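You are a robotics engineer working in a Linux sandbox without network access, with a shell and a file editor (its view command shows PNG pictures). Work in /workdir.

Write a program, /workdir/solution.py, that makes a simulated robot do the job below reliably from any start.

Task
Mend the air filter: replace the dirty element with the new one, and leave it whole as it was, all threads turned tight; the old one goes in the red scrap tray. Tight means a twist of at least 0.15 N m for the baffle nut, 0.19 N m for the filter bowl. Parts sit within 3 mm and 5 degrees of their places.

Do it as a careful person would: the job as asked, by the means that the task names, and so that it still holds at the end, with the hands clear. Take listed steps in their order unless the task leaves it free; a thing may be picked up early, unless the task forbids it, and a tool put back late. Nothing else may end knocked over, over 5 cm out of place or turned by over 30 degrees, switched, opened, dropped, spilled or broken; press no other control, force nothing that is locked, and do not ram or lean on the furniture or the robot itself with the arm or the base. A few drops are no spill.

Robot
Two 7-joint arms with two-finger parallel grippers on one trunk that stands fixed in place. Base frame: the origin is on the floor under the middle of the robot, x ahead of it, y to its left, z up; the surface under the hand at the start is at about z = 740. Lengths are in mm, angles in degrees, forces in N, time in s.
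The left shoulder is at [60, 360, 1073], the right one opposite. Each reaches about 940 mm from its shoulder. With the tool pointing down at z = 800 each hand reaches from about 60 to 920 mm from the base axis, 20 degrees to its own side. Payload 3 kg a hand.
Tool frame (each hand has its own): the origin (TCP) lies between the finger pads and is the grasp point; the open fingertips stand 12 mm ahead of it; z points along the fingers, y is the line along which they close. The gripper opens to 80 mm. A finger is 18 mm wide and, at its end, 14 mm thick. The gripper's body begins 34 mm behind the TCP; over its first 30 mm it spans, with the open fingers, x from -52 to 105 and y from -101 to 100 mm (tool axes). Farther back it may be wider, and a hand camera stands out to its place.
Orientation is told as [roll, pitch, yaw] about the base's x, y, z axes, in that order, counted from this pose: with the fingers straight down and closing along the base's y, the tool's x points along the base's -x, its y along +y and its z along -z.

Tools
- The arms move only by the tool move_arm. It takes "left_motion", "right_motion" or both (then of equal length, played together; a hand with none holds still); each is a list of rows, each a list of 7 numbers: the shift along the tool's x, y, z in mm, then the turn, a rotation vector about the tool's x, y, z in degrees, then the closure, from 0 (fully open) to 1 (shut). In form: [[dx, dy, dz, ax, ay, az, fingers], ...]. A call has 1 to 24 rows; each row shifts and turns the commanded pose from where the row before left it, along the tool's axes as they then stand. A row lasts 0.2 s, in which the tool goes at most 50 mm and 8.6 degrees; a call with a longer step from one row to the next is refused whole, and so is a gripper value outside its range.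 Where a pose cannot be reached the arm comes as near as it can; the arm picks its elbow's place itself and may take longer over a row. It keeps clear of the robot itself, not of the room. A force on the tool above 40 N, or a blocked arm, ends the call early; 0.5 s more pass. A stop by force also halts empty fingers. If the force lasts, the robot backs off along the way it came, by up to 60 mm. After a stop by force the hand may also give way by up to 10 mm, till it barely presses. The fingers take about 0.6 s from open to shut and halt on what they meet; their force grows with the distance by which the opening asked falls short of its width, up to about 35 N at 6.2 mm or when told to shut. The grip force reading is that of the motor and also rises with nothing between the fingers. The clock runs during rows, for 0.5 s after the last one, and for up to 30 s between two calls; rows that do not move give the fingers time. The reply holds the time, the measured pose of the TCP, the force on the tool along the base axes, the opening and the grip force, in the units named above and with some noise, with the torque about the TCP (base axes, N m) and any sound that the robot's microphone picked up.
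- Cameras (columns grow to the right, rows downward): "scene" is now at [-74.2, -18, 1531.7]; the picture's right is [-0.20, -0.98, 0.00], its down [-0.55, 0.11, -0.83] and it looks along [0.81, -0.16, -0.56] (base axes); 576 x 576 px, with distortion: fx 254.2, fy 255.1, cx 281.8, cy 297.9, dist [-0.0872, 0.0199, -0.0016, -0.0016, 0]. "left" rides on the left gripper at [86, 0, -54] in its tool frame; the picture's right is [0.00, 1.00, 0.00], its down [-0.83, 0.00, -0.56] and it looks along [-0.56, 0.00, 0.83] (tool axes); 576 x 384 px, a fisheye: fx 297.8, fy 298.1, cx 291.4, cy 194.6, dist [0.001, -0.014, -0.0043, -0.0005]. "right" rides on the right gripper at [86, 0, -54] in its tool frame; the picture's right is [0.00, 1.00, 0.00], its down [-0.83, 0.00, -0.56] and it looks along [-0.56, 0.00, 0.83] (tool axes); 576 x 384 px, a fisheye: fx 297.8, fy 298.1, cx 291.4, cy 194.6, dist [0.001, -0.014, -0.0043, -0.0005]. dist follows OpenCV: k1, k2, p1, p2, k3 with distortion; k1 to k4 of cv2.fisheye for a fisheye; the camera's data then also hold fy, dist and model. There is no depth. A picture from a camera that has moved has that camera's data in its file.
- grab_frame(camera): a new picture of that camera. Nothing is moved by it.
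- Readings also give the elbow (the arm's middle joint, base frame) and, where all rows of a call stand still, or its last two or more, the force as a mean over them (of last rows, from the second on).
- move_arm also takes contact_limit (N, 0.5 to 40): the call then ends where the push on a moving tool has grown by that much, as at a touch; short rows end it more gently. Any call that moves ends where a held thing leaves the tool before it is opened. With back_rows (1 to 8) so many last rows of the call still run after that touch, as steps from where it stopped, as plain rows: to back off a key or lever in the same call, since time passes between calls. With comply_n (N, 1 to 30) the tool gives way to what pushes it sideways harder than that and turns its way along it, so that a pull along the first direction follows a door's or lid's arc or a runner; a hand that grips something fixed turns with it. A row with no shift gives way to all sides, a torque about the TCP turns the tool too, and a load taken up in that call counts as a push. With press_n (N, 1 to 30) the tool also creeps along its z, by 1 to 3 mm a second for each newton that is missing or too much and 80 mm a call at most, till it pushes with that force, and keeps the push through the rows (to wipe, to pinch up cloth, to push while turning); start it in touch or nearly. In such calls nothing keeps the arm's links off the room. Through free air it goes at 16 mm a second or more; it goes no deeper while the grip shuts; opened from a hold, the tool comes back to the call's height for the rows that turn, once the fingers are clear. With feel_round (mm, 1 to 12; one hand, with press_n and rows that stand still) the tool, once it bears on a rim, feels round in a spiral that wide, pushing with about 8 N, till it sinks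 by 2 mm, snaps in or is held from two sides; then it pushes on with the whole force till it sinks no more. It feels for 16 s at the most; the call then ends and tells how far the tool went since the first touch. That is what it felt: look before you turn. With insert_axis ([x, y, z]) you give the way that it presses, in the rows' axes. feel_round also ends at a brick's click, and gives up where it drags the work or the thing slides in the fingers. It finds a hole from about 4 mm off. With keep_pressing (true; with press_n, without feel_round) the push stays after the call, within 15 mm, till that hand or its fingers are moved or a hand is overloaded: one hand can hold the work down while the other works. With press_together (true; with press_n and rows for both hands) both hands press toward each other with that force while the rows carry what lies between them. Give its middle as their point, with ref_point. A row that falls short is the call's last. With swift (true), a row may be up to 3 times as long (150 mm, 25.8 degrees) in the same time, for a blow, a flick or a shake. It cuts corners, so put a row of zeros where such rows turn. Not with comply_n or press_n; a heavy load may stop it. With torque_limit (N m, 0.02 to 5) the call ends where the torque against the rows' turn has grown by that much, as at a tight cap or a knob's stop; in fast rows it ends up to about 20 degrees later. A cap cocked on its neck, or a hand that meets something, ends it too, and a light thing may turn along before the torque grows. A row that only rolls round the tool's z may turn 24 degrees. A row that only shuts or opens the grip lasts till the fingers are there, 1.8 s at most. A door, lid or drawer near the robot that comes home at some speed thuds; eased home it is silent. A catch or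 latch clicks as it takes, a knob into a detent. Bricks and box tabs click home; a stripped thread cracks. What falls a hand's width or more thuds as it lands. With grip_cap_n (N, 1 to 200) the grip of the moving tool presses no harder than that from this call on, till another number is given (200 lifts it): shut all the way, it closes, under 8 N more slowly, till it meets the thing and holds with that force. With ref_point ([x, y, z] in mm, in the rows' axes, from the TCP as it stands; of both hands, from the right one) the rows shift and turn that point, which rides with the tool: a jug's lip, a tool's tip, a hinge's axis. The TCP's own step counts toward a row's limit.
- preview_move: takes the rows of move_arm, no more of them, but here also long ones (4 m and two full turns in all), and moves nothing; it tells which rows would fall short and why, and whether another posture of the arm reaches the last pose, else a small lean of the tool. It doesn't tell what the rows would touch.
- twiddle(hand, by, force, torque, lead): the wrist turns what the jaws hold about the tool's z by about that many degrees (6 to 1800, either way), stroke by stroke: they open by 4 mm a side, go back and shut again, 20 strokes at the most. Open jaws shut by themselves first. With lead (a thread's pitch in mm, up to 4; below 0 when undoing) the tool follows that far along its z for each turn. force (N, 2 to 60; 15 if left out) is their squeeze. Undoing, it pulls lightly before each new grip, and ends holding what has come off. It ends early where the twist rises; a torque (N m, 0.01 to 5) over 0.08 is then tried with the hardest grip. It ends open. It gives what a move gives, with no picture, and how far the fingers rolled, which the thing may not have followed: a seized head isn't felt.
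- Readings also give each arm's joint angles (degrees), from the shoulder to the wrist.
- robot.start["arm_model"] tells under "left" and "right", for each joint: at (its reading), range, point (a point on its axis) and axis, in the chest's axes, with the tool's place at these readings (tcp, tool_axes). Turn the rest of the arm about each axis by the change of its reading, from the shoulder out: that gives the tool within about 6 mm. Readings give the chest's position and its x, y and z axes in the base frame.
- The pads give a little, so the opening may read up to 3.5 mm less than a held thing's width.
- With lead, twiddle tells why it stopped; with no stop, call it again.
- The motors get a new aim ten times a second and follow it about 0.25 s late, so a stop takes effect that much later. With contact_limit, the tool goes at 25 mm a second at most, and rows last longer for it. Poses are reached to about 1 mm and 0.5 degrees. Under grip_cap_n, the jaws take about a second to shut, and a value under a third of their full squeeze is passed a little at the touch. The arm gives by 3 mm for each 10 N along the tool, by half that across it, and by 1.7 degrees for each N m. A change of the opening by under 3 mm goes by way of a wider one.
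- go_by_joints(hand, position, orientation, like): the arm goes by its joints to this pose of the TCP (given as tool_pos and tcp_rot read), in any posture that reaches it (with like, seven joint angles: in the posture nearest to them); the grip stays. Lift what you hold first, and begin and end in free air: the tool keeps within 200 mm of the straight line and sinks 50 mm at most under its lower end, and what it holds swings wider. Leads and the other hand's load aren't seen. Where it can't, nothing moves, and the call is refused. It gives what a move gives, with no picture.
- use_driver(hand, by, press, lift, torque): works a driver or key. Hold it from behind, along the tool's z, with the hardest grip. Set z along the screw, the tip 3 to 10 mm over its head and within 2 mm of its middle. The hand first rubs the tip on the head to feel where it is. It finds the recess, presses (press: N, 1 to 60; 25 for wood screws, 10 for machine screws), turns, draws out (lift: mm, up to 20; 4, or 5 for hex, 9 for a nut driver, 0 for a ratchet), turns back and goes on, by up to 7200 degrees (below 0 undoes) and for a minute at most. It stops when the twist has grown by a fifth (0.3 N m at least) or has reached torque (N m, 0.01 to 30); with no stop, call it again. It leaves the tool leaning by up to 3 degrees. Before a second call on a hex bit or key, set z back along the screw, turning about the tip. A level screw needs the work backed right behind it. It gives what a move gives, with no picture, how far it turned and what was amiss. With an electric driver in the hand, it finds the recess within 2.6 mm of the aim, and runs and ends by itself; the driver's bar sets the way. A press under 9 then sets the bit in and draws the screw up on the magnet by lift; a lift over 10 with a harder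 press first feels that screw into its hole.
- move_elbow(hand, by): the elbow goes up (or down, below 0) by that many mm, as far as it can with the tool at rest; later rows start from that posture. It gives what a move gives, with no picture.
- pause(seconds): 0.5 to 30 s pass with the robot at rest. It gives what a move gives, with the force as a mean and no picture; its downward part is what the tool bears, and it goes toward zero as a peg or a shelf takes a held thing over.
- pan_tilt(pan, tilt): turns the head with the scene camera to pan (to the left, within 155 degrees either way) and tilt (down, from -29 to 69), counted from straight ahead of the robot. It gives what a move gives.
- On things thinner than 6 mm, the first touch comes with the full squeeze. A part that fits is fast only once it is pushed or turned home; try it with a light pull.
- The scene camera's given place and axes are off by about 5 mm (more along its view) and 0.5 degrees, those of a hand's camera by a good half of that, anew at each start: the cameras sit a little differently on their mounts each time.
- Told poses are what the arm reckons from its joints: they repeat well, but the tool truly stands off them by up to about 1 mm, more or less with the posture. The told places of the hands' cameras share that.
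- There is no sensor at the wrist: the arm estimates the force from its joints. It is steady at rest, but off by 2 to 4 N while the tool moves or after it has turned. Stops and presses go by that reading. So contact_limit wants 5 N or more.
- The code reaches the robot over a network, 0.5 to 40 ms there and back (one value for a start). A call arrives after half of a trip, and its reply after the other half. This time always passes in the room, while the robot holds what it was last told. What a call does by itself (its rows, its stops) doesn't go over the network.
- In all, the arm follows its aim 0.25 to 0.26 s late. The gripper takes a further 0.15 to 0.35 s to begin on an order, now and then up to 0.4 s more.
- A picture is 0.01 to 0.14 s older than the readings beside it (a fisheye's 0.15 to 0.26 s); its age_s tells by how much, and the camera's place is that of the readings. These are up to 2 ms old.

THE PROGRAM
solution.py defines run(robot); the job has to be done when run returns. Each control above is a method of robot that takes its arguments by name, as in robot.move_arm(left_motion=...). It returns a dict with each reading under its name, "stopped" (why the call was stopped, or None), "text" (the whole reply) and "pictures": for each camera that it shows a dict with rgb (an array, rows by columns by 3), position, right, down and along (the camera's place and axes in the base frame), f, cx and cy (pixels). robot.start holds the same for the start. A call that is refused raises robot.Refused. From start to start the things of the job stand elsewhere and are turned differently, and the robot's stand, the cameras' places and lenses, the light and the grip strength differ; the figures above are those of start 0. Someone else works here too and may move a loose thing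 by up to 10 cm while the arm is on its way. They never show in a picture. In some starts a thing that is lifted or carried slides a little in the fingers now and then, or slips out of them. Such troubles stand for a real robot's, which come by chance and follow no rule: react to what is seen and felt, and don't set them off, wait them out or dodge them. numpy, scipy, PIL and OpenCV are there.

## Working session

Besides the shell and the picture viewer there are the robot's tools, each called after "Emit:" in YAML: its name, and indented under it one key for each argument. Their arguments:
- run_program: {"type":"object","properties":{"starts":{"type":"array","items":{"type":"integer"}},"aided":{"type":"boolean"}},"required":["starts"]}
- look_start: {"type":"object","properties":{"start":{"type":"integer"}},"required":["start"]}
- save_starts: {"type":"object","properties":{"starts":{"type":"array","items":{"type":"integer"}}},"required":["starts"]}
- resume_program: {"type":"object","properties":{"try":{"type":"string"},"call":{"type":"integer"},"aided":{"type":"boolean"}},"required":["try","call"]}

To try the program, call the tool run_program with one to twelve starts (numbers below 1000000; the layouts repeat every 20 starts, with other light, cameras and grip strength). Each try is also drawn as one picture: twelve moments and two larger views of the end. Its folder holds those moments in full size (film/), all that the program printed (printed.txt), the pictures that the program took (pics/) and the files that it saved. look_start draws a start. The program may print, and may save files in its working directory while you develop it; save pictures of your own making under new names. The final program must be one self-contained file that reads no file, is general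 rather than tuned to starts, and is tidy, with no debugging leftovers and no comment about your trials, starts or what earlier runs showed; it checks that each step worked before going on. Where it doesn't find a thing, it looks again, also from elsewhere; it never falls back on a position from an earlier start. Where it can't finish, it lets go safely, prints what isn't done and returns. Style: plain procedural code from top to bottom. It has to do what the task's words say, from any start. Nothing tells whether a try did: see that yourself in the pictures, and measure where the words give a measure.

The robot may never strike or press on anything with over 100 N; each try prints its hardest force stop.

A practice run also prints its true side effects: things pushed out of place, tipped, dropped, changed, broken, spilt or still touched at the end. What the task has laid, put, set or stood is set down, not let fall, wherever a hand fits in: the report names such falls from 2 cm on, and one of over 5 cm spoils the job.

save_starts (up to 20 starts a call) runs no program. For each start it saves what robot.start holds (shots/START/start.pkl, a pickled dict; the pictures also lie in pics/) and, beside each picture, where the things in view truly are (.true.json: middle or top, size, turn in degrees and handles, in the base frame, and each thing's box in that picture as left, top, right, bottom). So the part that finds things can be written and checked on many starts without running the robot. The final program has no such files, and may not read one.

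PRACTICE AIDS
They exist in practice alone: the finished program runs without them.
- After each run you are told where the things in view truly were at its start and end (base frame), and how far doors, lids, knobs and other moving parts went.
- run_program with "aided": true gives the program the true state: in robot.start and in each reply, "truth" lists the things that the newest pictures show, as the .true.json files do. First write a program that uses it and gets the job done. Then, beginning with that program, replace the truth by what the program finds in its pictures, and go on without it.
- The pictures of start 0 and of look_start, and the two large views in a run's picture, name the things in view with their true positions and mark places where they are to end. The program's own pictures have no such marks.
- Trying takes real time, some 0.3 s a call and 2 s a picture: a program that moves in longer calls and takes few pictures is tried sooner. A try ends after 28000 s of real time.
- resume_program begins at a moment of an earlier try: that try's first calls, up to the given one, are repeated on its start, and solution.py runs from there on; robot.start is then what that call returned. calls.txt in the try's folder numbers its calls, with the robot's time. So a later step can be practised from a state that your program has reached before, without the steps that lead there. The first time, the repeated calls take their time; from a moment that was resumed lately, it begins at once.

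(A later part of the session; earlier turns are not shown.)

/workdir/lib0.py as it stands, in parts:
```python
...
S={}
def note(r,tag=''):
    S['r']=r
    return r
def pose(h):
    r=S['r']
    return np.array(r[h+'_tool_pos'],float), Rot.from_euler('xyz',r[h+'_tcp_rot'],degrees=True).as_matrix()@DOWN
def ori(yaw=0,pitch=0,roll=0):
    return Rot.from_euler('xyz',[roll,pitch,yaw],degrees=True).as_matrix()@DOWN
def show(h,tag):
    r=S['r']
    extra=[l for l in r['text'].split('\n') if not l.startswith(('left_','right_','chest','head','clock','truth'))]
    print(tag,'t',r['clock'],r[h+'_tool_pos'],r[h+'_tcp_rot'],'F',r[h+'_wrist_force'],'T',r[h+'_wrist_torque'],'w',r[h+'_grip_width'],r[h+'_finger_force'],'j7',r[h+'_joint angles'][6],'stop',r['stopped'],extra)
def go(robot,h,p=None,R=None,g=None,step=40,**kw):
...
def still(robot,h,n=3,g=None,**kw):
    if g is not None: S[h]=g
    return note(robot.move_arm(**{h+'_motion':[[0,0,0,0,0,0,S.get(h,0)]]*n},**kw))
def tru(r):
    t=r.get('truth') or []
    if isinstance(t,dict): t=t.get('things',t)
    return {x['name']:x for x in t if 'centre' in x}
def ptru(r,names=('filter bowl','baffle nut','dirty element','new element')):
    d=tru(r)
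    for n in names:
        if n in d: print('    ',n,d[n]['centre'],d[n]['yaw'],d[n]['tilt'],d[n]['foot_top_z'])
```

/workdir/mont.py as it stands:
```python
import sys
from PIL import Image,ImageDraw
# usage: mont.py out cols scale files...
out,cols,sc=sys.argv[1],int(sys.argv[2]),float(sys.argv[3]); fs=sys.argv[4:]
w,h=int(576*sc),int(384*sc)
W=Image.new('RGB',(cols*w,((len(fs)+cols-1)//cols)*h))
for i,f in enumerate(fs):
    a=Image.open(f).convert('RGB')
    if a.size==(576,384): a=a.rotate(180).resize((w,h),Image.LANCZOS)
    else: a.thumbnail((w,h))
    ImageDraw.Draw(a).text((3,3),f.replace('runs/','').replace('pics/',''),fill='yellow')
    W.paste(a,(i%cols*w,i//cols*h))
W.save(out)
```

View /workdir/pics/a.png

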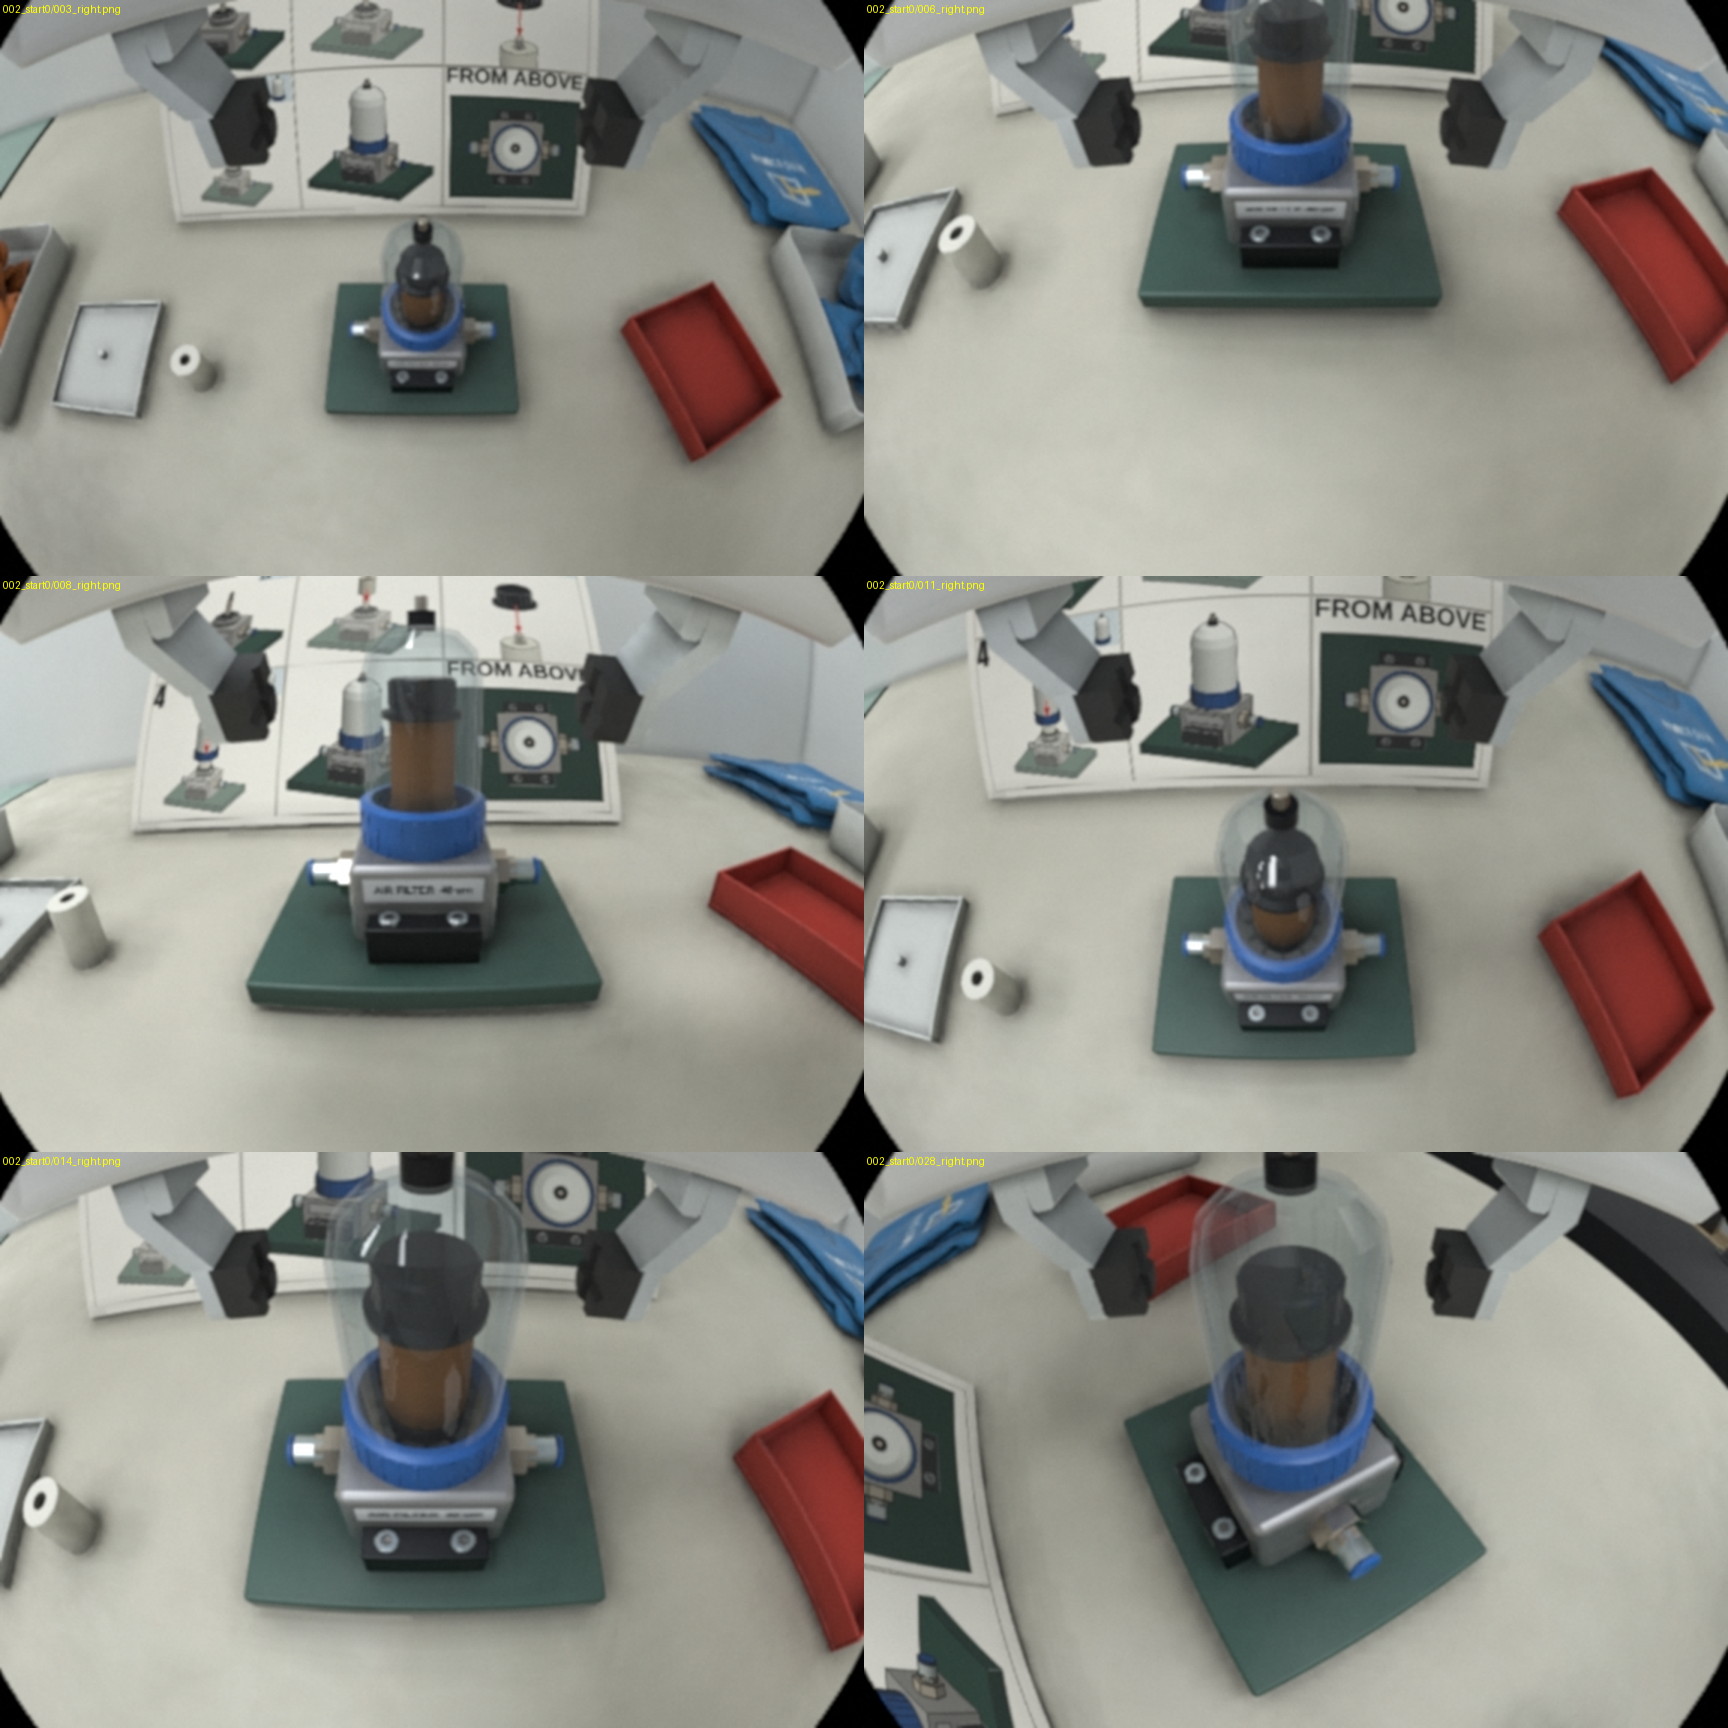

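```bash
cd /workdir; cat lib0.py > solution.py; cat >> solution.py <<'E'
def rows(robot,h,rs,**kw):
    return note(robot.move_arm(**{h+'_motion':[[*r,S.get(h,0)] for r in rs]},**kw))
def run(robot):
    h='right'
    note(robot.pause(seconds=0.5)); show(h,'p'); print(S['r'].keys())
    S[h]=0.1
    rows(robot,h,[[0,0,0,0,0,20]]*12); show(h,'back')
    still(robot,h,1,g=1); show(h,'shut')
    still(robot,h,4); show(h,'still')
    for k in range(5):
        rows(robot,h,[[0,0,-1,0,0,0]]+[[0]*6]*3); show(h,'up')
    r=robot.grab_frame(camera=h); ptru(r,['filter bowl','filter head'])
    for k in range(5):
        rows(robot,h,[[0,0,0,0,0,-5]]+[[0]*6]*3); show(h,'turn')
    r=robot.grab_frame(camera=h); ptru(r,['filter bowl','filter head'])
    for k in range(5):
        rows(robot,h,[[0,0,-1,0,0,0]]+[[0]*6]*3); show(h,'up')
    r=robot.grab_frame(camera=h); ptru(r,['filter bowl','filter head'])
E
```

```text
(no output)
```

Emit:
resume_program:
  try: "002_start0"
  call: 21
  aided: true

```text
start 0: the program ran to its end; ended at 133 s after 22 calls; force stops 0; side effects: af bowl is still touched; picture: runs/003_start0/film.png
truly, at the start (base frame, mm): new element middle [623.0, 138.0, 758.0], turned -90.0 degrees; baffle nut middle [653.0, -40.0, 851.0], turned -90.0 degrees; filter bowl middle [653.0, -40.0, 839.0], turned -90.0 degrees; dirty element middle [653.0, -40.0, 825.0], turned -90.0 degrees; red scrap tray top [626.0, -281.0, 745.0], turned -70.0 degrees; red scrap tray middle [626.0, -281.0, 752.0], turned -70.0 degrees; white spares tray middle [632.0, 248.0, 747.0], turned -87.0 degrees; filter head middle [653.0, -40.0, 795.0], turned -90.0 degrees; blue t-shirt middle [652.0, -569.0, 780.0], its own corners (two of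 the hem, then the upper outer ends) [[696.0, -628.0, 745.0], [648.0, -592.0, 745.0], [659.0, -470.0, 745.0], [735.0, -608.0, 745.0]], the middle of its top edge [645.0, -544.0, 801.0], 17% lying open; leaflet middle [888.0, 11.0, 873.0], turned -89.0 degrees; shirt basket middle [650.0, -565.0, 765.0], turned -90.0 degrees
truly, at the end (base frame, mm): new element middle [623.0, 138.0, 758.0], turned -90.0 degrees; baffle nut middle [653.0, -40.0, 851.0], turned -90.0 degrees; filter bowl middle [652.0, -41.0, 852.0], turned -65.0 degrees; dirty element middle [653.0, -40.0, 825.0], turned -90.0 degrees; red scrap tray top [626.0, -281.0, 745.0], turned -70.0 degrees; filter head middle [653.0, -40.0, 795.0], turned -90.0 degrees; leaflet middle [888.0, 11.0, 873.0], turned -89.0 degrees; red scrap tray middle [626.0, -281.0, 752.0], turned -70.0 degrees; white spares tray middle [632.0, 248.0, 747.0], turned -87.0 degrees; orange t-shirt middle [652.0, 491.0, 780.0], its own corners (two of the hem, then the upper outer ends) [[696.0, 432.0, 745.0], [648.0, 468.0, 745.0], [659.0, 590.0, 745.0], [735.0, 452.0, 745.0]], the middle of its top edge [645.0, 516.0, 801.0], 17% lying open; shirt basket middle [650.0, 495.0, 765.0], turned -90.0 degrees
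 -260.0]"]
up t 119.5 [653.7, -39.0, 868.1] [0.1, 0.0, 0.5] F [-1.1, -1.6, -0.3] T [0.39, -0.35, 0.0] w 47.7 34.8 j7 29.5 stop None ["right joints allow a turn about the tool's z of: [120.0, -260.0]"]
     filter bowl [653.0, -40.0, 847.0] -90.0 0 [801.0, 894.0]
     filter head [653.0, -40.0, 795.0] -90.0 0 [740.0, 851.0]
turn t 120.9 [653.6, -38.9, 867.9] [0.0, 0.0, 5.6] F [-1.6, -0.6, 0.6] T [0.16, -0.53, 0.06] w 47.7 34.8 j7 24.9 stop None ["right joints allow a turn about the tool's z of: [120.0, -260.0]"]
turn t 122.2 [653.5, -38.8, 868.0] [0.0, 0.0, 10.3] F [-0.8, -0.8, 1.5] T [-0.01, -0.26, -0.12] w 47.7 35.4 j7 20.6 stop None ["right joints allow a turn about the tool's z of: [130.0, -250.0]"]
turn t 123.5 [653.1, -39.4, 868.7] [-0.1, 0.0, 15.3] F [-0.8, -2.2, -0.8] T [0.42, -0.16, 0.06] w 47.7 34.8 j7 16.0 stop None ["right joints allow a turn about the tool's z of: [130.0, -250.0]"]
turn t 124.9 [653.1, -39.3, 868.5] [-0.1, 0.0, 20.3] F [0.3, -0.9, -0.8] T [0.3, -0.12, 0.08] w 47.7 35.4 j7 11.5 stop None ["right joints allow a turn about the tool's z of: [140.0, -240.0]"]
turn t 126.2 [653.0, -39.1, 868.4] [-0.1, 0.0, 25.4] F [-1.3, -1.8, 0.1] T [0.35, -0.3, 0.06] w 47.7 34.9 j7 6.9 stop None ["right joints allow a turn about the tool's z of: [140.0, -240.0]"]
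     filter bowl [652.0, -41.0, 848.0] -65.0 0 [801.0, 894.0]
     filter head [653.0, -40.0, 795.0] -90.0 0 [740.0, 851.0]
up t 127.6 [653.4, -39.0, 869.3] [-0.1, 0.0, 25.4] F [-2.8, -1.8, 0.6] T [0.46, -0.41, 0.05] w 47.7 34.7 j7 6.9 stop None ["right joints allow a turn about the tool's z of: [140.0, -240.0]"]
up t 128.9 [653.2, -39.3, 870.5] [-0.1, 0.0, 25.4] F [-2.7, -0.9, -0.7] T [0.35, -0.41, 0.02] w 47.7 35.5 j7 6.9 stop None ["right joints allow a turn about the tool's z of: [140.0, -240.0]"]
up t 130.3 [653.2, -39.2, 871.0] [-0.1, 0.0, 25.4] F [-1.4, -0.6, -1.8] T [0.25, -0.2, -0.03] w 47.7 35.2 j7 6.9 stop None ["right joints allow a turn about the tool's z of: [140.0, -240.0]"]
up t 131.6 [653.2, -39.2, 872.3] [-0.1, 0.0, 25.4] F [-2.1, -0.4, -1.3] T [0.29, -0.3, -0.05] w 47.7 34.7 j7 6.9 stop None ["right joints allow a turn about the tool's z of: [140.0, -240.0]"]
up t 132.9 [653.3, -39.2, 873.2] [-0.1, 0.0, 25.4] F [-3.4, -0.6, -0.8] T [0.28, -0.39, -0.02] w 47.7 34.9 j7 6.9 stop None ["right joints allow a turn about the tool's z of: [140.0, -240.0]"]
     filter bowl [652.0, -41.0, 852.0] -65.0 0 [806.0, 899.0]
     filter head [653.0, -40.0, 795.0] -90.0 0 [740.0, 851.0]
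```

```bash
cd /workdir; head -12 runs/003_start0/printed.txt | cut -c1-600; sed -i "s/'clock','truth'))\]/'clock','truth')) and 'joints allow' not in l]/" lib0.py
```

```text
p t 105.2 [653.0, -38.7, 863.7] [0.2, -0.1, -119.5] F [-1.7, 1.7, 2.1] T [0.12, -0.42, 0.32] w 71.6 0.0 j7 -189.1 stop None []
dict_keys(['stopped', 'text', 'clock', 'left_tool_pos', 'left_tcp_rot', 'left_wrist_force', 'left_mean force', 'left_wrist_torque', 'left_grip_width', 'left_finger_force', 'left_joint angles', 'left_elbow', 'right_tool_pos', 'right_tcp_rot', 'right_wrist_force', 'right_mean force', 'right_wrist_torque', 'right_grip_width', 'right_finger_force', 'right_joint angles', 'right_elbow', 'chest position', 'chest axes', 'head pan, tilt', 'truth', 'pictures'])
back t 108.2 [653.1, -38.4, 863.4] [0.1, 0.0, 0.1] F [-0.5, -3.4, 1.9] T [0.51, -0.15, -0.22] w 71.6 0.1 j7 29.9 stop None ["right joints allow a turn about the tool's z of: [120.0, -260.0]"]
shut t 110.0 [653.8, -39.0, 863.1] [0.0, 0.0, 0.5] F [-1.6, -3.0, 0.9] T [0.39, -0.12, -0.18] w 47.7 35.0 j7 29.5 stop None ["right joints allow a turn about the tool's z of: [120.0, -260.0]"]
still t 111.3 [653.8, -39.0, 863.1] [0.0, 0.0, 0.5] F [-1.5, -3.0, 0.8] T [0.42, -0.14, -0.16] w 47.7 35.1 j7 29.5 stop None ["right joints allow a turn about the tool's z of: [120.0, -260.0]"]
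up t 113.4 [653.7, -38.9, 863.8] [0.1, 0.0, 0.5] F [-1.3, -3.1, 0.9] T [0.44, -0.17, -0.13] w 47.7 35.1 j7 29.5 stop None ["right joints allow a turn about the tool's z of: [120.0, -260.0]"]
up t 115.5 [653.7, -38.7, 865.2] [0.0, 0.0, 0.5] F [-2.3, -1.0, -0.4] T [0.32, -0.36, -0.04] w 47.7 34.6 j7 29.5 stop None ["right joints allow a turn about the tool's z of: [120.0, -260.0]"]
up t 116.8 [653.7, -39.1, 865.9] [0.1, 0.0, 0.5] F [-1.5, -1.1, -1.3] T [0.33, -0.32, -0.05] w 47.7 35.5 j7 29.5 stop None ["right joints allow a turn about the tool's z of: [120.0, -260.0]"]
up t 118.2 [653.5, -38.9, 867.1] [0.1, 0.0, 0.5] F [-1.7, -1.4, -1.0] T [0.41, -0.37, -0.16] w 47.7 34.6 j7 29.5 stop None ["right joints allow a turn about the tool's z of: [120.0, -260.0]"]
up t 119.5 [653.7, -39.0, 868.1] [0.1, 0.0, 0.5] F [-1.1, -1.6, -0.3] T [0.39, -0.35, 0.0] w 47.7 34.8 j7 29.5 stop None ["right joints allow a turn about the tool's z of: [120.0, -260.0]"]
     filter bowl [653.0, -40.0, 847.0] -90.0 0 [801.0, 894.0]
     filter head [653.0, -40.0, 795.0] -90.0 0 [740.0, 851.0]
```

```bash
cd /workdir; cat >> lib0.py <<'E'
def rows(robot,h,rs,**kw):
    return note(robot.move_arm(**{h+'_motion':[[*map(float,r),S.get(h,0)] for r in rs]},**kw))
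def brief(h,tag):
    r=S['r']
    extra=[l for l in r['text'].split('\n') if not l.startswith(('left_','right_','chest','head','clock','truth')) and 'joints allow' not in l]
    print(tag,r[h+'_tool_pos'],r[h+'_tcp_rot'][2],'F',r[h+'_wrist_force'],'Tz',r[h+'_wrist_torque'][2],'w',r[h+'_grip_width'],extra or '', *[(n.split()[-1] if 'elem' not in n else n[:3],x['centre'],x['yaw'],x['tilt']) for n,x in tru(r).items() if n in S.get('watch',())])
E
cat lib0.py > solution.py; cat >> solution.py <<'E'
def run(robot):
    h='right'; S[h]=1; S['watch']=['filter bowl','filter head']
    note(robot.pause(seconds=0.5)); brief(h,'p')
    for k in range(10):
        rows(robot,h,[[0,0,0,0,0,-3]]+[[0]*6]*1); brief(h,'undo')
    for k in range(16):
        rows(robot,h,[[0,0,0,0,0,3]]+[[0]*6]*1); brief(h,'do')
    r=robot.grab_frame(camera=h); ptru(r,['filter bowl','filter head'])
E
```

```text
(no output)
```

Emit:
resume_program:
  try: "002_start0"
  call: 13
  aided: true

```text
start 0: the program ran to its end; ended at 37 s after 28 calls; force stops 0; side effects: af bowl is still touched; picture: runs/004_start0/film.png
truly, at the start (base frame, mm): new element middle [623.0, 138.0, 758.0], turned -90.0 degrees; baffle nut middle [653.0, -40.0, 851.0], turned -90.0 degrees; filter bowl middle [653.0, -40.0, 839.0], turned -90.0 degrees; dirty element middle [653.0, -40.0, 825.0], turned -90.0 degrees; red scrap tray top [626.0, -281.0, 745.0], turned -70.0 degrees; red scrap tray middle [626.0, -281.0, 752.0], turned -70.0 degrees; white spares tray middle [632.0, 248.0, 747.0], turned -87.0 degrees; filter head middle [653.0, -40.0, 795.0], turned -90.0 degrees; blue t-shirt middle [652.0, -569.0, 780.0], its own corners (two of the hem, then the upper outer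 ends) [[696.0, -628.0, 745.0], [648.0, -592.0, 745.0], [659.0, -470.0, 745.0], [735.0, -608.0, 745.0]], the middle of its top edge [645.0, -544.0, 801.0], 17% lying open; leaflet middle [888.0, 11.0, 873.0], turned -89.0 degrees; shirt basket middle [650.0, -565.0, 765.0], turned -90.0 degrees
truly, at the end (base frame, mm): new element middle [623.0, 138.0, 758.0], turned -90.0 degrees; baffle nut middle [652.0, -40.0, 851.0], turned -96.0 degrees; filter bowl middle [652.0, -40.0, 839.0], turned -96.0 degrees; dirty element middle [652.0, -40.0, 825.0], turned -96.0 degrees; red scrap tray top [626.0, -281.0, 745.0], turned -70.0 degrees; filter head middle [652.0, -40.0, 795.0], turned -96.0 degrees; leaflet middle [888.0, 11.0, 873.0], turned -89.0 degrees; red scrap tray middle [626.0, -281.0, 752.0], turned -70.0 degrees; white spares tray middle [632.0, 248.0, 747.0], turned -87.0 degrees; orange t-shirt middle [652.0, 491.0, 780.0], its own corners (two of the hem, then the upper outer ends) [[696.0, 432.0, 745.0], [648.0, 468.0, 745.0], [659.0, 590.0, 745.0], [735.0, 452.0, 745.0]], the middle of its top edge [645.0, 516.0, 801.0], 17% lying open; shirt basket middle [650.0, 495.0, 765.0], turned -90.0 degrees
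38.5, 859.1] 26.9 F [-0.3, 0.2, 3.9] Tz 0.1 w 47.7  ('bowl', [653.0, -40.0, 839.0], -63.0, 0) ('head', [653.0, -40.0, 795.0], -90.0, 0)
do [653.4, -38.5, 859.1] 24.1 F [-1.5, 0.9, 3.0] Tz 0.12 w 47.7  ('bowl', [653.0, -40.0, 839.0], -66.0, 0) ('head', [653.0, -40.0, 795.0], -90.0, 0)
do [653.4, -38.6, 859.1] 21.2 F [0.2, 0.5, 2.6] Tz 0.12 w 47.7  ('bowl', [653.0, -40.0, 839.0], -69.0, 0) ('head', [653.0, -40.0, 795.0], -90.0, 0)
do [653.4, -38.6, 859.0] 18.2 F [0.4, -0.6, 2.9] Tz 0.26 w 47.7  ('bowl', [653.0, -40.0, 839.0], -72.0, 0) ('head', [653.0, -40.0, 795.0], -90.0, 0)
do [653.4, -38.6, 859.0] 15.2 F [0.7, 0.8, 3.0] Tz 0.15 w 47.7  ('bowl', [653.0, -40.0, 839.0], -75.0, 0) ('head', [653.0, -40.0, 795.0], -90.0, 0)
do [653.5, -38.6, 859.0] 12.1 F [-0.1, -1.4, 4.7] Tz 0.22 w 47.7  ('bowl', [653.0, -40.0, 839.0], -78.0, 0) ('head', [653.0, -40.0, 795.0], -90.0, 0)
do [653.5, -38.7, 859.0] 9.4 F [-0.4, -1.1, 3.8] Tz 0.41 w 47.7  ('bowl', [653.0, -40.0, 839.0], -81.0, 0) ('head', [653.0, -40.0, 795.0], -90.0, 0)
do [653.5, -38.7, 859.0] 6.4 F [0.2, -2.9, 3.5] Tz 0.43 w 47.7  ('bowl', [653.0, -40.0, 839.0], -84.0, 0) ('head', [653.0, -40.0, 795.0], -90.0, 0)
do [653.5, -38.7, 858.9] 3.5 F [0.0, -2.9, 3.8] Tz 0.34 w 47.7  ('bowl', [653.0, -40.0, 839.0], -86.0, 0) ('head', [653.0, -40.0, 795.0], -90.0, 0)
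do [653.5, -38.8, 858.9] 0.6 F [-0.7, -0.4, 4.9] Tz 0.38 w 47.7  ('bowl', [653.0, -40.0, 839.0], -89.0, 0) ('head', [653.0, -40.0, 795.0], -90.0, 0)
do [653.7, -38.8, 858.9] -1.5 F [0.6, -3.0, 2.0] Tz 0.96 w 47.7  ('bowl', [653.0, -40.0, 839.0], -90.0, 0) ('head', [653.0, -40.0, 795.0], -90.0, 0)
do [652.8, -39.0, 858.8] -5.1 F [-4.6, -2.8, 2.7] Tz 0.59 w 47.3  ('bowl', [653.0, -40.0, 839.0], -90.0, 0) ('head', [653.0, -40.0, 795.0], -90.0, 0)
do [653.3, -39.0, 858.7] -7.7 F [-0.9, -2.4, 0.5] Tz 0.87 w 47.3  ('bowl', [653.0, -40.0, 839.0], -91.0, 0) ('head', [653.0, -40.0, 795.0], -90.0, 0)
do [653.4, -39.0, 858.7] -10.6 F [-0.5, -3.5, 0.2] Tz 0.69 w 47.1  ('bowl', [653.0, -40.0, 839.0], -92.0, 0) ('head', [653.0, -40.0, 795.0], -92.0, 0)
do [653.1, -39.0, 858.6] -13.5 F [-1.6, -3.6, 1.0] Tz 0.59 w 47.1  ('bowl', [653.0, -40.0, 839.0], -94.0, 0) ('head', [653.0, -40.0, 795.0], -94.0, 0)
do [653.2, -39.0, 858.6] -16.9 F [-1.1, -4.2, 0.7] Tz 0.74 w 47.1  ('bowl', [652.0, -40.0, 839.0], -96.0, 0) ('head', [652.0, -40.0, 795.0], -96.0, 0)
     filter bowl [652.0, -40.0, 839.0] -96.0 0 [792.0, 885.0]
     filter head [652.0, -40.0, 795.0] -96.0 0 [740.0, 851.0]
```

```bash
cd /workdir; cat runs/004_start0/printed.txt | cut -c1-200
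```

```text
p [653.5, -38.8, 858.9] 0.0 F [-1.1, -3.1, 2.3] Tz 0.18 w 47.7  ('bowl', [653.0, -40.0, 839.0], -90.0, 0) ('head', [653.0, -40.0, 795.0], -90.0, 0)
undo [653.5, -38.7, 858.9] 2.0 F [-0.7, -1.5, 2.6] Tz -0.31 w 47.7  ('bowl', [653.0, -40.0, 839.0], -88.0, 0) ('head', [653.0, -40.0, 795.0], -90.0, 0)
undo [653.5, -38.7, 858.9] 5.3 F [-1.0, -2.0, 4.7] Tz -0.45 w 47.7  ('bowl', [653.0, -40.0, 839.0], -85.0, 0) ('head', [653.0, -40.0, 795.0], -90.0, 0)
undo [653.5, -38.7, 859.0] 8.3 F [-1.2, -2.6, 4.3] Tz -0.46 w 47.7  ('bowl', [653.0, -40.0, 839.0], -82.0, 0) ('head', [653.0, -40.0, 795.0], -90.0, 0)
undo [653.5, -38.6, 859.0] 11.4 F [-1.5, -1.3, 3.7] Tz -0.27 w 47.7  ('bowl', [653.0, -40.0, 839.0], -79.0, 0) ('head', [653.0, -40.0, 795.0], -90.0, 0)
undo [653.5, -38.6, 859.0] 14.4 F [0.4, 1.7, 4.5] Tz -0.26 w 47.7  ('bowl', [653.0, -40.0, 839.0], -76.0, 0) ('head', [653.0, -40.0, 795.0], -90.0, 0)
undo [653.4, -38.6, 859.0] 17.6 F [0.5, 0.0, 5.5] Tz -0.17 w 47.7  ('bowl', [653.0, -40.0, 839.0], -72.0, 0) ('head', [653.0, -40.0, 795.0], -90.0, 0)
undo [653.4, -38.6, 859.0] 20.6 F [-0.8, 0.2, 3.8] Tz -0.17 w 47.7  ('bowl', [653.0, -40.0, 839.0], -69.0, 0) ('head', [653.0, -40.0, 795.0], -90.0, 0)
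undo [653.4, -38.6, 859.1] 23.6 F [0.1, 0.8, 4.9] Tz -0.09 w 47.7  ('bowl', [653.0, -40.0, 839.0], -66.0, 0) ('head', [653.0, -40.0, 795.0], -90.0, 0)
undo [653.4, -38.5, 859.1] 26.7 F [0.9, 0.6, 5.1] Tz -0.03 w 47.7  ('bowl', [653.0, -40.0, 839.0], -63.0, 0) ('head', [653.0, -40.0, 795.0], -90.0, 0)
undo [653.4, -38.5, 859.1] 29.7 F [-0.5, 1.6, 5.0] Tz 0.0 w 47.7  ('bowl', [653.0, -40.0, 839.0], -60.0, 0) ('head', [653.0, -40.0, 795.0], -90.0, 0)
do [653.4, -38.5, 859.1] 26.9 F [-0.3, 0.2, 3.9] Tz 0.1 w 47.7  ('bowl', [653.0, -40.0, 839.0], -63.0, 0) ('head', [653.0, -40.0, 795.0], -90.0, 0)
do [653.4, -38.5, 859.1] 24.1 F [-1.5, 0.9, 3.0] Tz 0.12 w 47.7  ('bowl', [653.0, -40.0, 839.0], -66.0, 0) ('head', [653.0, -40.0, 795.0], -90.0, 0)
do [653.4, -38.6, 859.1] 21.2 F [0.2, 0.5, 2.6] Tz 0.12 w 47.7  ('bowl', [653.0, -40.0, 839.0], -69.0, 0) ('head', [653.0, -40.0, 795.0], -90.0, 0)
do [653.4, -38.6, 859.0] 18.2 F [0.4, -0.6, 2.9] Tz 0.26 w 47.7  ('bowl', [653.0, -40.0, 839.0], -72.0, 0) ('head', [653.0, -40.0, 795.0], -90.0, 0)
do [653.4, -38.6, 859.0] 15.2 F [0.7, 0.8, 3.0] Tz 0.15 w 47.7  ('bowl', [653.0, -40.0, 839.0], -75.0, 0) ('head', [653.0, -40.0, 795.0], -90.0, 0)
do [653.5, -38.6, 859.0] 12.1 F [-0.1, -1.4, 4.7] Tz 0.22 w 47.7  ('bowl', [653.0, -40.0, 839.0], -78.0, 0) ('head', [653.0, -40.0, 795.0], -90.0, 0)
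do [653.5, -38.7, 859.0] 9.4 F [-0.4, -1.1, 3.8] Tz 0.41 w 47.7  ('bowl', [653.0, -40.0, 839.0], -81.0, 0) ('head', [653.0, -40.0, 795.0], -90.0, 0)
do [653.5, -38.7, 859.0] 6.4 F [0.2, -2.9, 3.5] Tz 0.43 w 47.7  ('bowl', [653.0, -40.0, 839.0], -84.0, 0) ('head', [653.0, -40.0, 795.0], -90.0, 0)
do [653.5, -38.7, 858.9] 3.5 F [0.0, -2.9, 3.8] Tz 0.34 w 47.7  ('bowl', [653.0, -40.0, 839.0], -86.0, 0) ('head', [653.0, -40.0, 795.0], -90.0, 0)
do [653.5, -38.8, 858.9] 0.6 F [-0.7, -0.4, 4.9] Tz 0.38 w 47.7  ('bowl', [653.0, -40.0, 839.0], -89.0, 0) ('head', [653.0, -40.0, 795.0], -90.0, 0)
do [653.7, -38.8, 858.9] -1.5 F [0.6, -3.0, 2.0] Tz 0.96 w 47.7  ('bowl', [653.0, -40.0, 839.0], -90.0, 0) ('head', [653.0, -40.0, 795.0], -90.0, 0)
do [652.8, -39.0, 858.8] -5.1 F [-4.6, -2.8, 2.7] Tz 0.59 w 47.3  ('bowl', [653.0, -40.0, 839.0], -90.0, 0) ('head', [653.0, -40.0, 795.0], -90.0, 0)
do [653.3, -39.0, 858.7] -7.7 F [-0.9, -2.4, 0.5] Tz 0.87 w 47.3  ('bowl', [653.0, -40.0, 839.0], -91.0, 0) ('head', [653.0, -40.0, 795.0], -90.0, 0)
do [653.4, -39.0, 858.7] -10.6 F [-0.5, -3.5, 0.2] Tz 0.69 w 47.1  ('bowl', [653.0, -40.0, 839.0], -92.0, 0) ('head', [653.0, -40.0, 795.0], -92.0, 0)
do [653.1, -39.0, 858.6] -13.5 F [-1.6, -3.6, 1.0] Tz 0.59 w 47.1  ('bowl', [653.0, -40.0, 839.0], -94.0, 0) ('head', [653.0, -40.0, 795.0], -94.0, 0)
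do [653.2, -39.0, 858.6] -16.9 F [-1.1, -4.2, 0.7] Tz 0.74 w 47.1  ('bowl', [652.0, -40.0, 839.0], -96.0, 0) ('head', [652.0, -40.0, 795.0], -96.0, 0)
     filter bowl [652.0, -40.0, 839.0] -96.0 0 [792.0, 885.0]
     filter head [652.0, -40.0, 795.0] -96.0 0 [740.0, 851.0]
```

```bash
cd /workdir; cat >> lib0.py <<'E'
def yawof(h): return S['r'][h+'_tcp_rot'][2]
def settle(robot,h,p,R):
    go(robot,h,p,R,step=25)
    for k in range(3):
        if np.abs(pose(h)[0]-p).max()<0.4: break
        go(robot,h,p,R)
def roll(robot,h,deg,lead=0,rate=20,**kw):
    n=int(np.ceil(abs(deg)/rate))
    return rows(robot,h,[[0,0,lead*deg/360/n,0,0,deg/n]]*n,**kw)
E
cat lib0.py > solution.py; cat >> solution.py <<'E'
def run(robot):
    h='right'; S[h]=0; S['watch']=['filter bowl','filter head']
    note(robot.pause(seconds=0.5)); brief(h,'p')
    roll(robot,h,90); brief(h,'back')
    for k in range(4):
        still(robot,h,1,g=1); brief(h,'shut')
        try: roll(robot,h,-180 if k<3 else -150,lead=2,rate=15)
        except robot.Refused as e:
            print(e); roll(robot,h,-180 if k<3 else -150,lead=2,rate=8)
        brief(h,'undo')
        if k==3: break
        still(robot,h,1,g=0.15); brief(h,'open')
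        roll(robot,h,180); brief(h,'back')
    rows(robot,h,[[0,0,-2,0,0,0]]+[[0]*6]*2); brief(h,'pull')
    for k in range(8):
        roll(robot,h,-6); brief(h,'undo')
    rows(robot,h,[[0,0,-2,0,0,0]]*3,contact_limit=6); brief(h,'pull')
    if S['r']['stopped']: return
    p,R=pose(h)
    go(robot,h,p+[0,0,75],step=15); brief(h,'up')
    go(robot,h,[500,-120,p[2]+75],ori()); brief(h,'over')
    robot.grab_frame(camera=h)
    go(robot,h,[500,-120,815],ori()); brief(h,'over')
    go(robot,h,[500,-120,800],ori(),step=2,contact_limit=6); brief(h,'down')
    still(robot,h,1,g=0); brief(h,'open')
    go(robot,h,[500,-120,900],ori()); brief(h,'over')
    robot.grab_frame(camera=h)
    go(robot,h,[625,-40,870],ori(0,-30))
    robot.grab_frame(camera=h)
    settle(robot,h,[653.3,-39,890],ori())
    robot.grab_frame(camera=h)
    settle(robot,h,[653.3,-39,861],ori())
    robot.grab_frame(camera=h)
E
```

```text
(no output)
```

Emit:
resume_program:
  try: "002_start0"
  call: 12
  aided: true

```text
start 0: the program ran to its end; ended at 67 s after 43 calls; force stops 0; side effects: none; picture: runs/005_start0/film.png
truly, at the start (base frame, mm): new element middle [623.0, 138.0, 758.0], turned -90.0 degrees; baffle nut middle [653.0, -40.0, 851.0], turned -90.0 degrees; filter bowl middle [653.0, -40.0, 839.0], turned -90.0 degrees; dirty element middle [653.0, -40.0, 825.0], turned -90.0 degrees; red scrap tray top [626.0, -281.0, 745.0], turned -70.0 degrees; red scrap tray middle [626.0, -281.0, 752.0], turned -70.0 degrees; white spares tray middle [632.0, 248.0, 747.0], turned -87.0 degrees; filter head middle [653.0, -40.0, 795.0], turned -90.0 degrees; blue t-shirt middle [652.0, -569.0, 780.0], its own corners (two of the hem, then the upper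 outer ends) [[696.0, -628.0, 745.0], [648.0, -592.0, 745.0], [659.0, -470.0, 745.0], [735.0, -608.0, 745.0]], the middle of its top edge [645.0, -544.0, 801.0], 17% lying open; leaflet middle [888.0, 11.0, 873.0], turned -89.0 degrees; shirt basket middle [650.0, -565.0, 765.0], turned -90.0 degrees
truly, at the end (base frame, mm): new element middle [623.0, 138.0, 758.0], turned -90.0 degrees; baffle nut middle [653.0, -40.0, 851.0], turned -90.0 degrees; filter bowl middle [653.0, -40.0, 843.0], turned -67.0 degrees; dirty element middle [653.0, -40.0, 825.0], turned -90.0 degrees; red scrap tray top [626.0, -281.0, 745.0], turned -70.0 degrees; filter head middle [653.0, -40.0, 795.0], turned -90.0 degrees; leaflet middle [888.0, 11.0, 873.0], turned -89.0 degrees; red scrap tray middle [626.0, -281.0, 752.0], turned -70.0 degrees; white spares tray middle [632.0, 248.0, 747.0], turned -87.0 degrees; orange t-shirt middle [652.0, 491.0, 780.0], its own corners (two of the hem, then the upper outer ends) [[696.0, 432.0, 745.0], [648.0, 468.0, 745.0], [659.0, 590.0, 745.0], [735.0, 452.0, 745.0]], the middle of its top edge [645.0, 516.0, 801.0], 17% lying open; shirt basket middle [650.0, 495.0, 765.0], turned -90.0 degrees
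5, 2.1, 0.2] Tz 0.18 w 47.7  ('bowl', [653.0, -40.0, 843.0], -119.0, 0) ('head', [653.0, -40.0, 795.0], -90.0, 0)
undo [653.2, -38.6, 863.4] 66.2 F [1.4, 2.3, -2.7] Tz 0.03 w 47.7  ('bowl', [653.0, -40.0, 843.0], -113.0, 0) ('head', [653.0, -40.0, 795.0], -90.0, 0)
undo [653.1, -38.6, 863.4] 72.2 F [1.0, 3.6, -2.9] Tz 0.04 w 47.7  ('bowl', [653.0, -40.0, 843.0], -107.0, 0) ('head', [653.0, -40.0, 795.0], -90.0, 0)
undo [653.0, -38.5, 863.4] 78.3 F [0.8, 3.3, -1.6] Tz 0.21 w 47.7  ('bowl', [653.0, -40.0, 843.0], -101.0, 0) ('head', [653.0, -40.0, 795.0], -90.0, 0)
undo [653.0, -38.5, 863.5] 84.1 F [-1.5, 4.2, -0.9] Tz 0.23 w 47.7  ('bowl', [653.0, -40.0, 843.0], -95.0, 0) ('head', [653.0, -40.0, 795.0], -90.0, 0)
undo [652.7, -39.0, 864.4] 90.0 F [-1.8, 2.3, 2.7] Tz 0.21 w 47.7  ('bowl', [653.0, -41.0, 844.0], -89.0, 0) ('head', [653.0, -40.0, 795.0], -90.0, 0)
undo [653.1, -38.9, 864.0] 95.8 F [-3.3, 2.4, 0.9] Tz 0.11 w 47.7  ('bowl', [653.0, -40.0, 843.0], -83.0, 0) ('head', [653.0, -40.0, 795.0], -90.0, 0)
undo [652.9, -38.9, 864.9] 101.8 F [-3.2, 0.1, 2.0] Tz 0.16 w 47.7  ('bowl', [653.0, -40.0, 844.0], -77.0, 0) ('head', [653.0, -40.0, 795.0], -90.0, 0)
undo [652.9, -38.9, 864.8] 107.6 F [-3.6, 2.0, 2.6] Tz 0.14 w 47.7  ('bowl', [653.0, -40.0, 844.0], -71.0, 0) ('head', [653.0, -40.0, 795.0], -90.0, 0)
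pull [653.0, -39.0, 870.7] 107.5 F [0.1, 0.7, -0.9] Tz 0.01 w 47.7  ('bowl', [653.0, -41.0, 850.0], -71.0, 0) ('head', [653.0, -40.0, 795.0], -90.0, 0)
up [652.8, -38.6, 946.3] 108.1 F [-0.2, -0.3, -0.5] Tz -0.04 w 0.0 ['stopped in row 5 (right hand): the held thing left the tool; the commanded pose is now the measured one'] ('bowl', [653.0, -40.0, 843.0], -67.0, 0) ('head', [653.0, -40.0, 795.0], -90.0, 0)
over [499.6, -120.1, 946.2] -0.2 F [3.5, -3.9, -1.8] Tz -0.35 w 0.0  ('bowl', [653.0, -40.0, 843.0], -67.0, 0) ('head', [653.0, -40.0, 795.0], -90.0, 0)
over [499.9, -120.2, 815.3] 0.0 F [3.4, -3.6, -0.9] Tz -0.21 w 0.0  ('bowl', [653.0, -40.0, 843.0], -67.0, 0) ('head', [653.0, -40.0, 795.0], -90.0, 0)
down [499.9, -120.5, 800.0] 0.1 F [-0.4, 0.1, -1.2] Tz 0.01 w 0.0  ('bowl', [653.0, -40.0, 843.0], -67.0, 0) ('head', [653.0, -40.0, 795.0], -90.0, 0)
open [499.9, -120.6, 800.1] 0.1 F [-0.4, 0.1, -1.0] Tz 0.02 w 79.6  ('bowl', [653.0, -40.0, 843.0], -67.0, 0) ('head', [653.0, -40.0, 795.0], -90.0, 0)
over [499.3, -120.6, 900.2] 0.1 F [-1.3, 0.0, -0.9] Tz -0.22 w 79.6  ('bowl', [653.0, -40.0, 843.0], -67.0, 0) ('head', [653.0, -40.0, 795.0], -90.0, 0)
```

```bash
cd /workdir; head -26 runs/005_start0/printed.txt | cut -c1-250; tail -4 runs/005_start0/calls.txt; python3 mont.py pics/a.png 3 1.1 $(ls runs/005_start0/pics/*_right.png | tail -5)
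```

```text
p [653.3, -39.8, 858.4] 0.0 F [-1.1, -1.9, 1.1] Tz -0.06 w 80.0  ('bowl', [653.0, -40.0, 839.0], -90.0, 0) ('head', [653.0, -40.0, 795.0], -90.0, 0)
back [653.0, -38.8, 858.8] -90.5 F [-0.3, -4.8, -1.6] Tz -0.36 w 80.0  ('bowl', [653.0, -40.0, 839.0], -90.0, 0) ('head', [653.0, -40.0, 795.0], -90.0, 0)
shut [652.8, -39.0, 858.8] -90.4 F [0.6, -4.2, -1.4] Tz -0.5 w 47.7  ('bowl', [653.0, -40.0, 839.0], -90.0, 0) ('head', [653.0, -40.0, 795.0], -90.0, 0)
undo [652.7, -38.8, 859.9] 89.9 F [-1.5, 0.2, 1.6] Tz 0.17 w 47.7  ('bowl', [653.0, -40.0, 840.0], 90.0, 0) ('head', [653.0, -40.0, 795.0], -90.0, 0)
open [652.7, -38.8, 859.9] 89.9 F [-2.1, 0.0, 2.8] Tz 0.21 w 67.6  ('bowl', [653.0, -40.0, 840.0], 90.0, 0) ('head', [653.0, -40.0, 795.0], -90.0, 0)
back [653.4, -39.7, 859.5] -90.7 F [1.2, -5.5, -0.8] Tz -0.37 w 67.6  ('bowl', [653.0, -40.0, 840.0], 90.0, 0) ('head', [653.0, -40.0, 795.0], -90.0, 0)
shut [652.7, -39.4, 859.6] -90.1 F [1.1, -4.8, -0.3] Tz -0.28 w 47.7  ('bowl', [653.0, -40.0, 840.0], 90.0, 0) ('head', [653.0, -40.0, 795.0], -90.0, 0)
undo [652.9, -38.6, 860.8] 90.0 F [-1.2, 1.7, 2.6] Tz 0.29 w 47.7  ('bowl', [653.0, -40.0, 841.0], -90.0, 0) ('head', [653.0, -40.0, 795.0], -90.0, 0)
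open [652.7, -39.5, 860.9] 90.0 F [-2.5, -0.3, 2.5] Tz 0.2 w 67.6  ('bowl', [653.0, -40.0, 841.0], -89.0, 0) ('head', [653.0, -40.0, 795.0], -90.0, 0)
back [653.7, -39.8, 861.4] -90.6 F [0.9, -5.1, -0.5] Tz -0.53 w 67.6  ('bowl', [653.0, -40.0, 841.0], -89.0, 0) ('head', [653.0, -40.0, 795.0], -90.0, 0)
shut [652.8, -39.0, 861.1] -90.2 F [1.0, -5.6, -0.7] Tz -0.38 w 47.7  ('bowl', [653.0, -40.0, 841.0], -89.0, 0) ('head', [653.0, -40.0, 795.0], -90.0, 0)
undo [652.9, -38.8, 862.4] 89.9 F [-2.5, 0.9, 2.7] Tz 0.19 w 47.7  ('bowl', [653.0, -40.0, 842.0], 91.0, 0) ('head', [653.0, -40.0, 795.0], -90.0, 0)
open [652.9, -38.8, 862.4] 89.9 F [-2.9, 1.0, 2.0] Tz 0.21 w 67.6  ('bowl', [653.0, -40.0, 842.0], 91.0, 0) ('head', [653.0, -40.0, 795.0], -90.0, 0)
back [652.6, -39.3, 862.2] -90.6 F [0.4, -5.4, -1.5] Tz -0.36 w 67.6  ('bowl', [653.0, -40.0, 842.0], 91.0, 0) ('head', [653.0, -40.0, 795.0], -90.0, 0)
shut [652.9, -39.5, 862.3] -90.4 F [0.8, -4.5, -0.9] Tz -0.33 w 47.7  ('bowl', [653.0, -40.0, 842.0], 91.0, 0) ('head', [653.0, -40.0, 795.0], -90.0, 0)
undo [653.2, -38.6, 863.3] 60.4 F [-0.6, 1.5, 2.3] Tz 0.2 w 47.7  ('bowl', [653.0, -40.0, 843.0], -119.0, 0) ('head', [653.0, -40.0, 795.0], -90.0, 0)
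pull [653.2, -38.6, 863.3] 60.4 F [0.5, 2.1, 0.2] Tz 0.18 w 47.7  ('bowl', [653.0, -40.0, 843.0], -119.0, 0) ('head', [653.0, -40.0, 795.0], -90.0, 0)
undo [653.2, -38.6, 863.4] 66.2 F [1.4, 2.3, -2.7] Tz 0.03 w 47.7  ('bowl', [653.0, -40.0, 843.0], -113.0, 0) ('head', [653.0, -40.0, 795.0], -90.0, 0)
undo [653.1, -38.6, 863.4] 72.2 F [1.0, 3.6, -2.9] Tz 0.04 w 47.7  ('bowl', [653.0, -40.0, 843.0], -107.0, 0) ('head', [653.0, -40.0, 795.0], -90.0, 0)
undo [653.0, -38.5, 863.4] 78.3 F [0.8, 3.3, -1.6] Tz 0.21 w 47.7  ('bowl', [653.0, -40.0, 843.0], -101.0, 0) ('head', [653.0, -40.0, 795.0], -90.0, 0)
undo [653.0, -38.5, 863.5] 84.1 F [-1.5, 4.2, -0.9] Tz 0.23 w 47.7  ('bowl', [653.0, -40.0, 843.0], -95.0, 0) ('head', [653.0, -40.0, 795.0], -90.0, 0)
undo [652.7, -39.0, 864.4] 90.0 F [-1.8, 2.3, 2.7] Tz 0.21 w 47.7  ('bowl', [653.0, -41.0, 844.0], -89.0, 0) ('head', [653.0, -40.0, 795.0], -90.0, 0)
undo [653.1, -38.9, 864.0] 95.8 F [-3.3, 2.4, 0.9] Tz 0.11 w 47.7  ('bowl', [653.0, -40.0, 843.0], -83.0, 0) ('head', [653.0, -40.0, 795.0], -90.0, 0)
undo [652.9, -38.9, 864.9] 101.8 F [-3.2, 0.1, 2.0] Tz 0.16 w 47.7  ('bowl', [653.0, -40.0, 844.0], -77.0, 0) ('head', [653.0, -40.0, 795.0], -90.0, 0)
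undo [652.9, -38.9, 864.8] 107.6 F [-3.6, 2.0, 2.6] Tz 0.14 w 47.7  ('bowl', [653.0, -40.0, 844.0], -71.0, 0) ('head', [653.0, -40.0, 795.0], -90.0, 0)
pull [653.0, -39.0, 870.7] 107.5 F [0.1, 0.7, -0.9] Tz 0.01 w 47.7  ('bowl', [653.0, -41.0, 850.0], -71.0, 0) ('head', [653.0, -40.0, 795.0], -90.0, 0)
52 66.1 s move_arm
53 66.2 s grab_frame
54 67.1 s move_arm
55 67.1 s grab_frame
```

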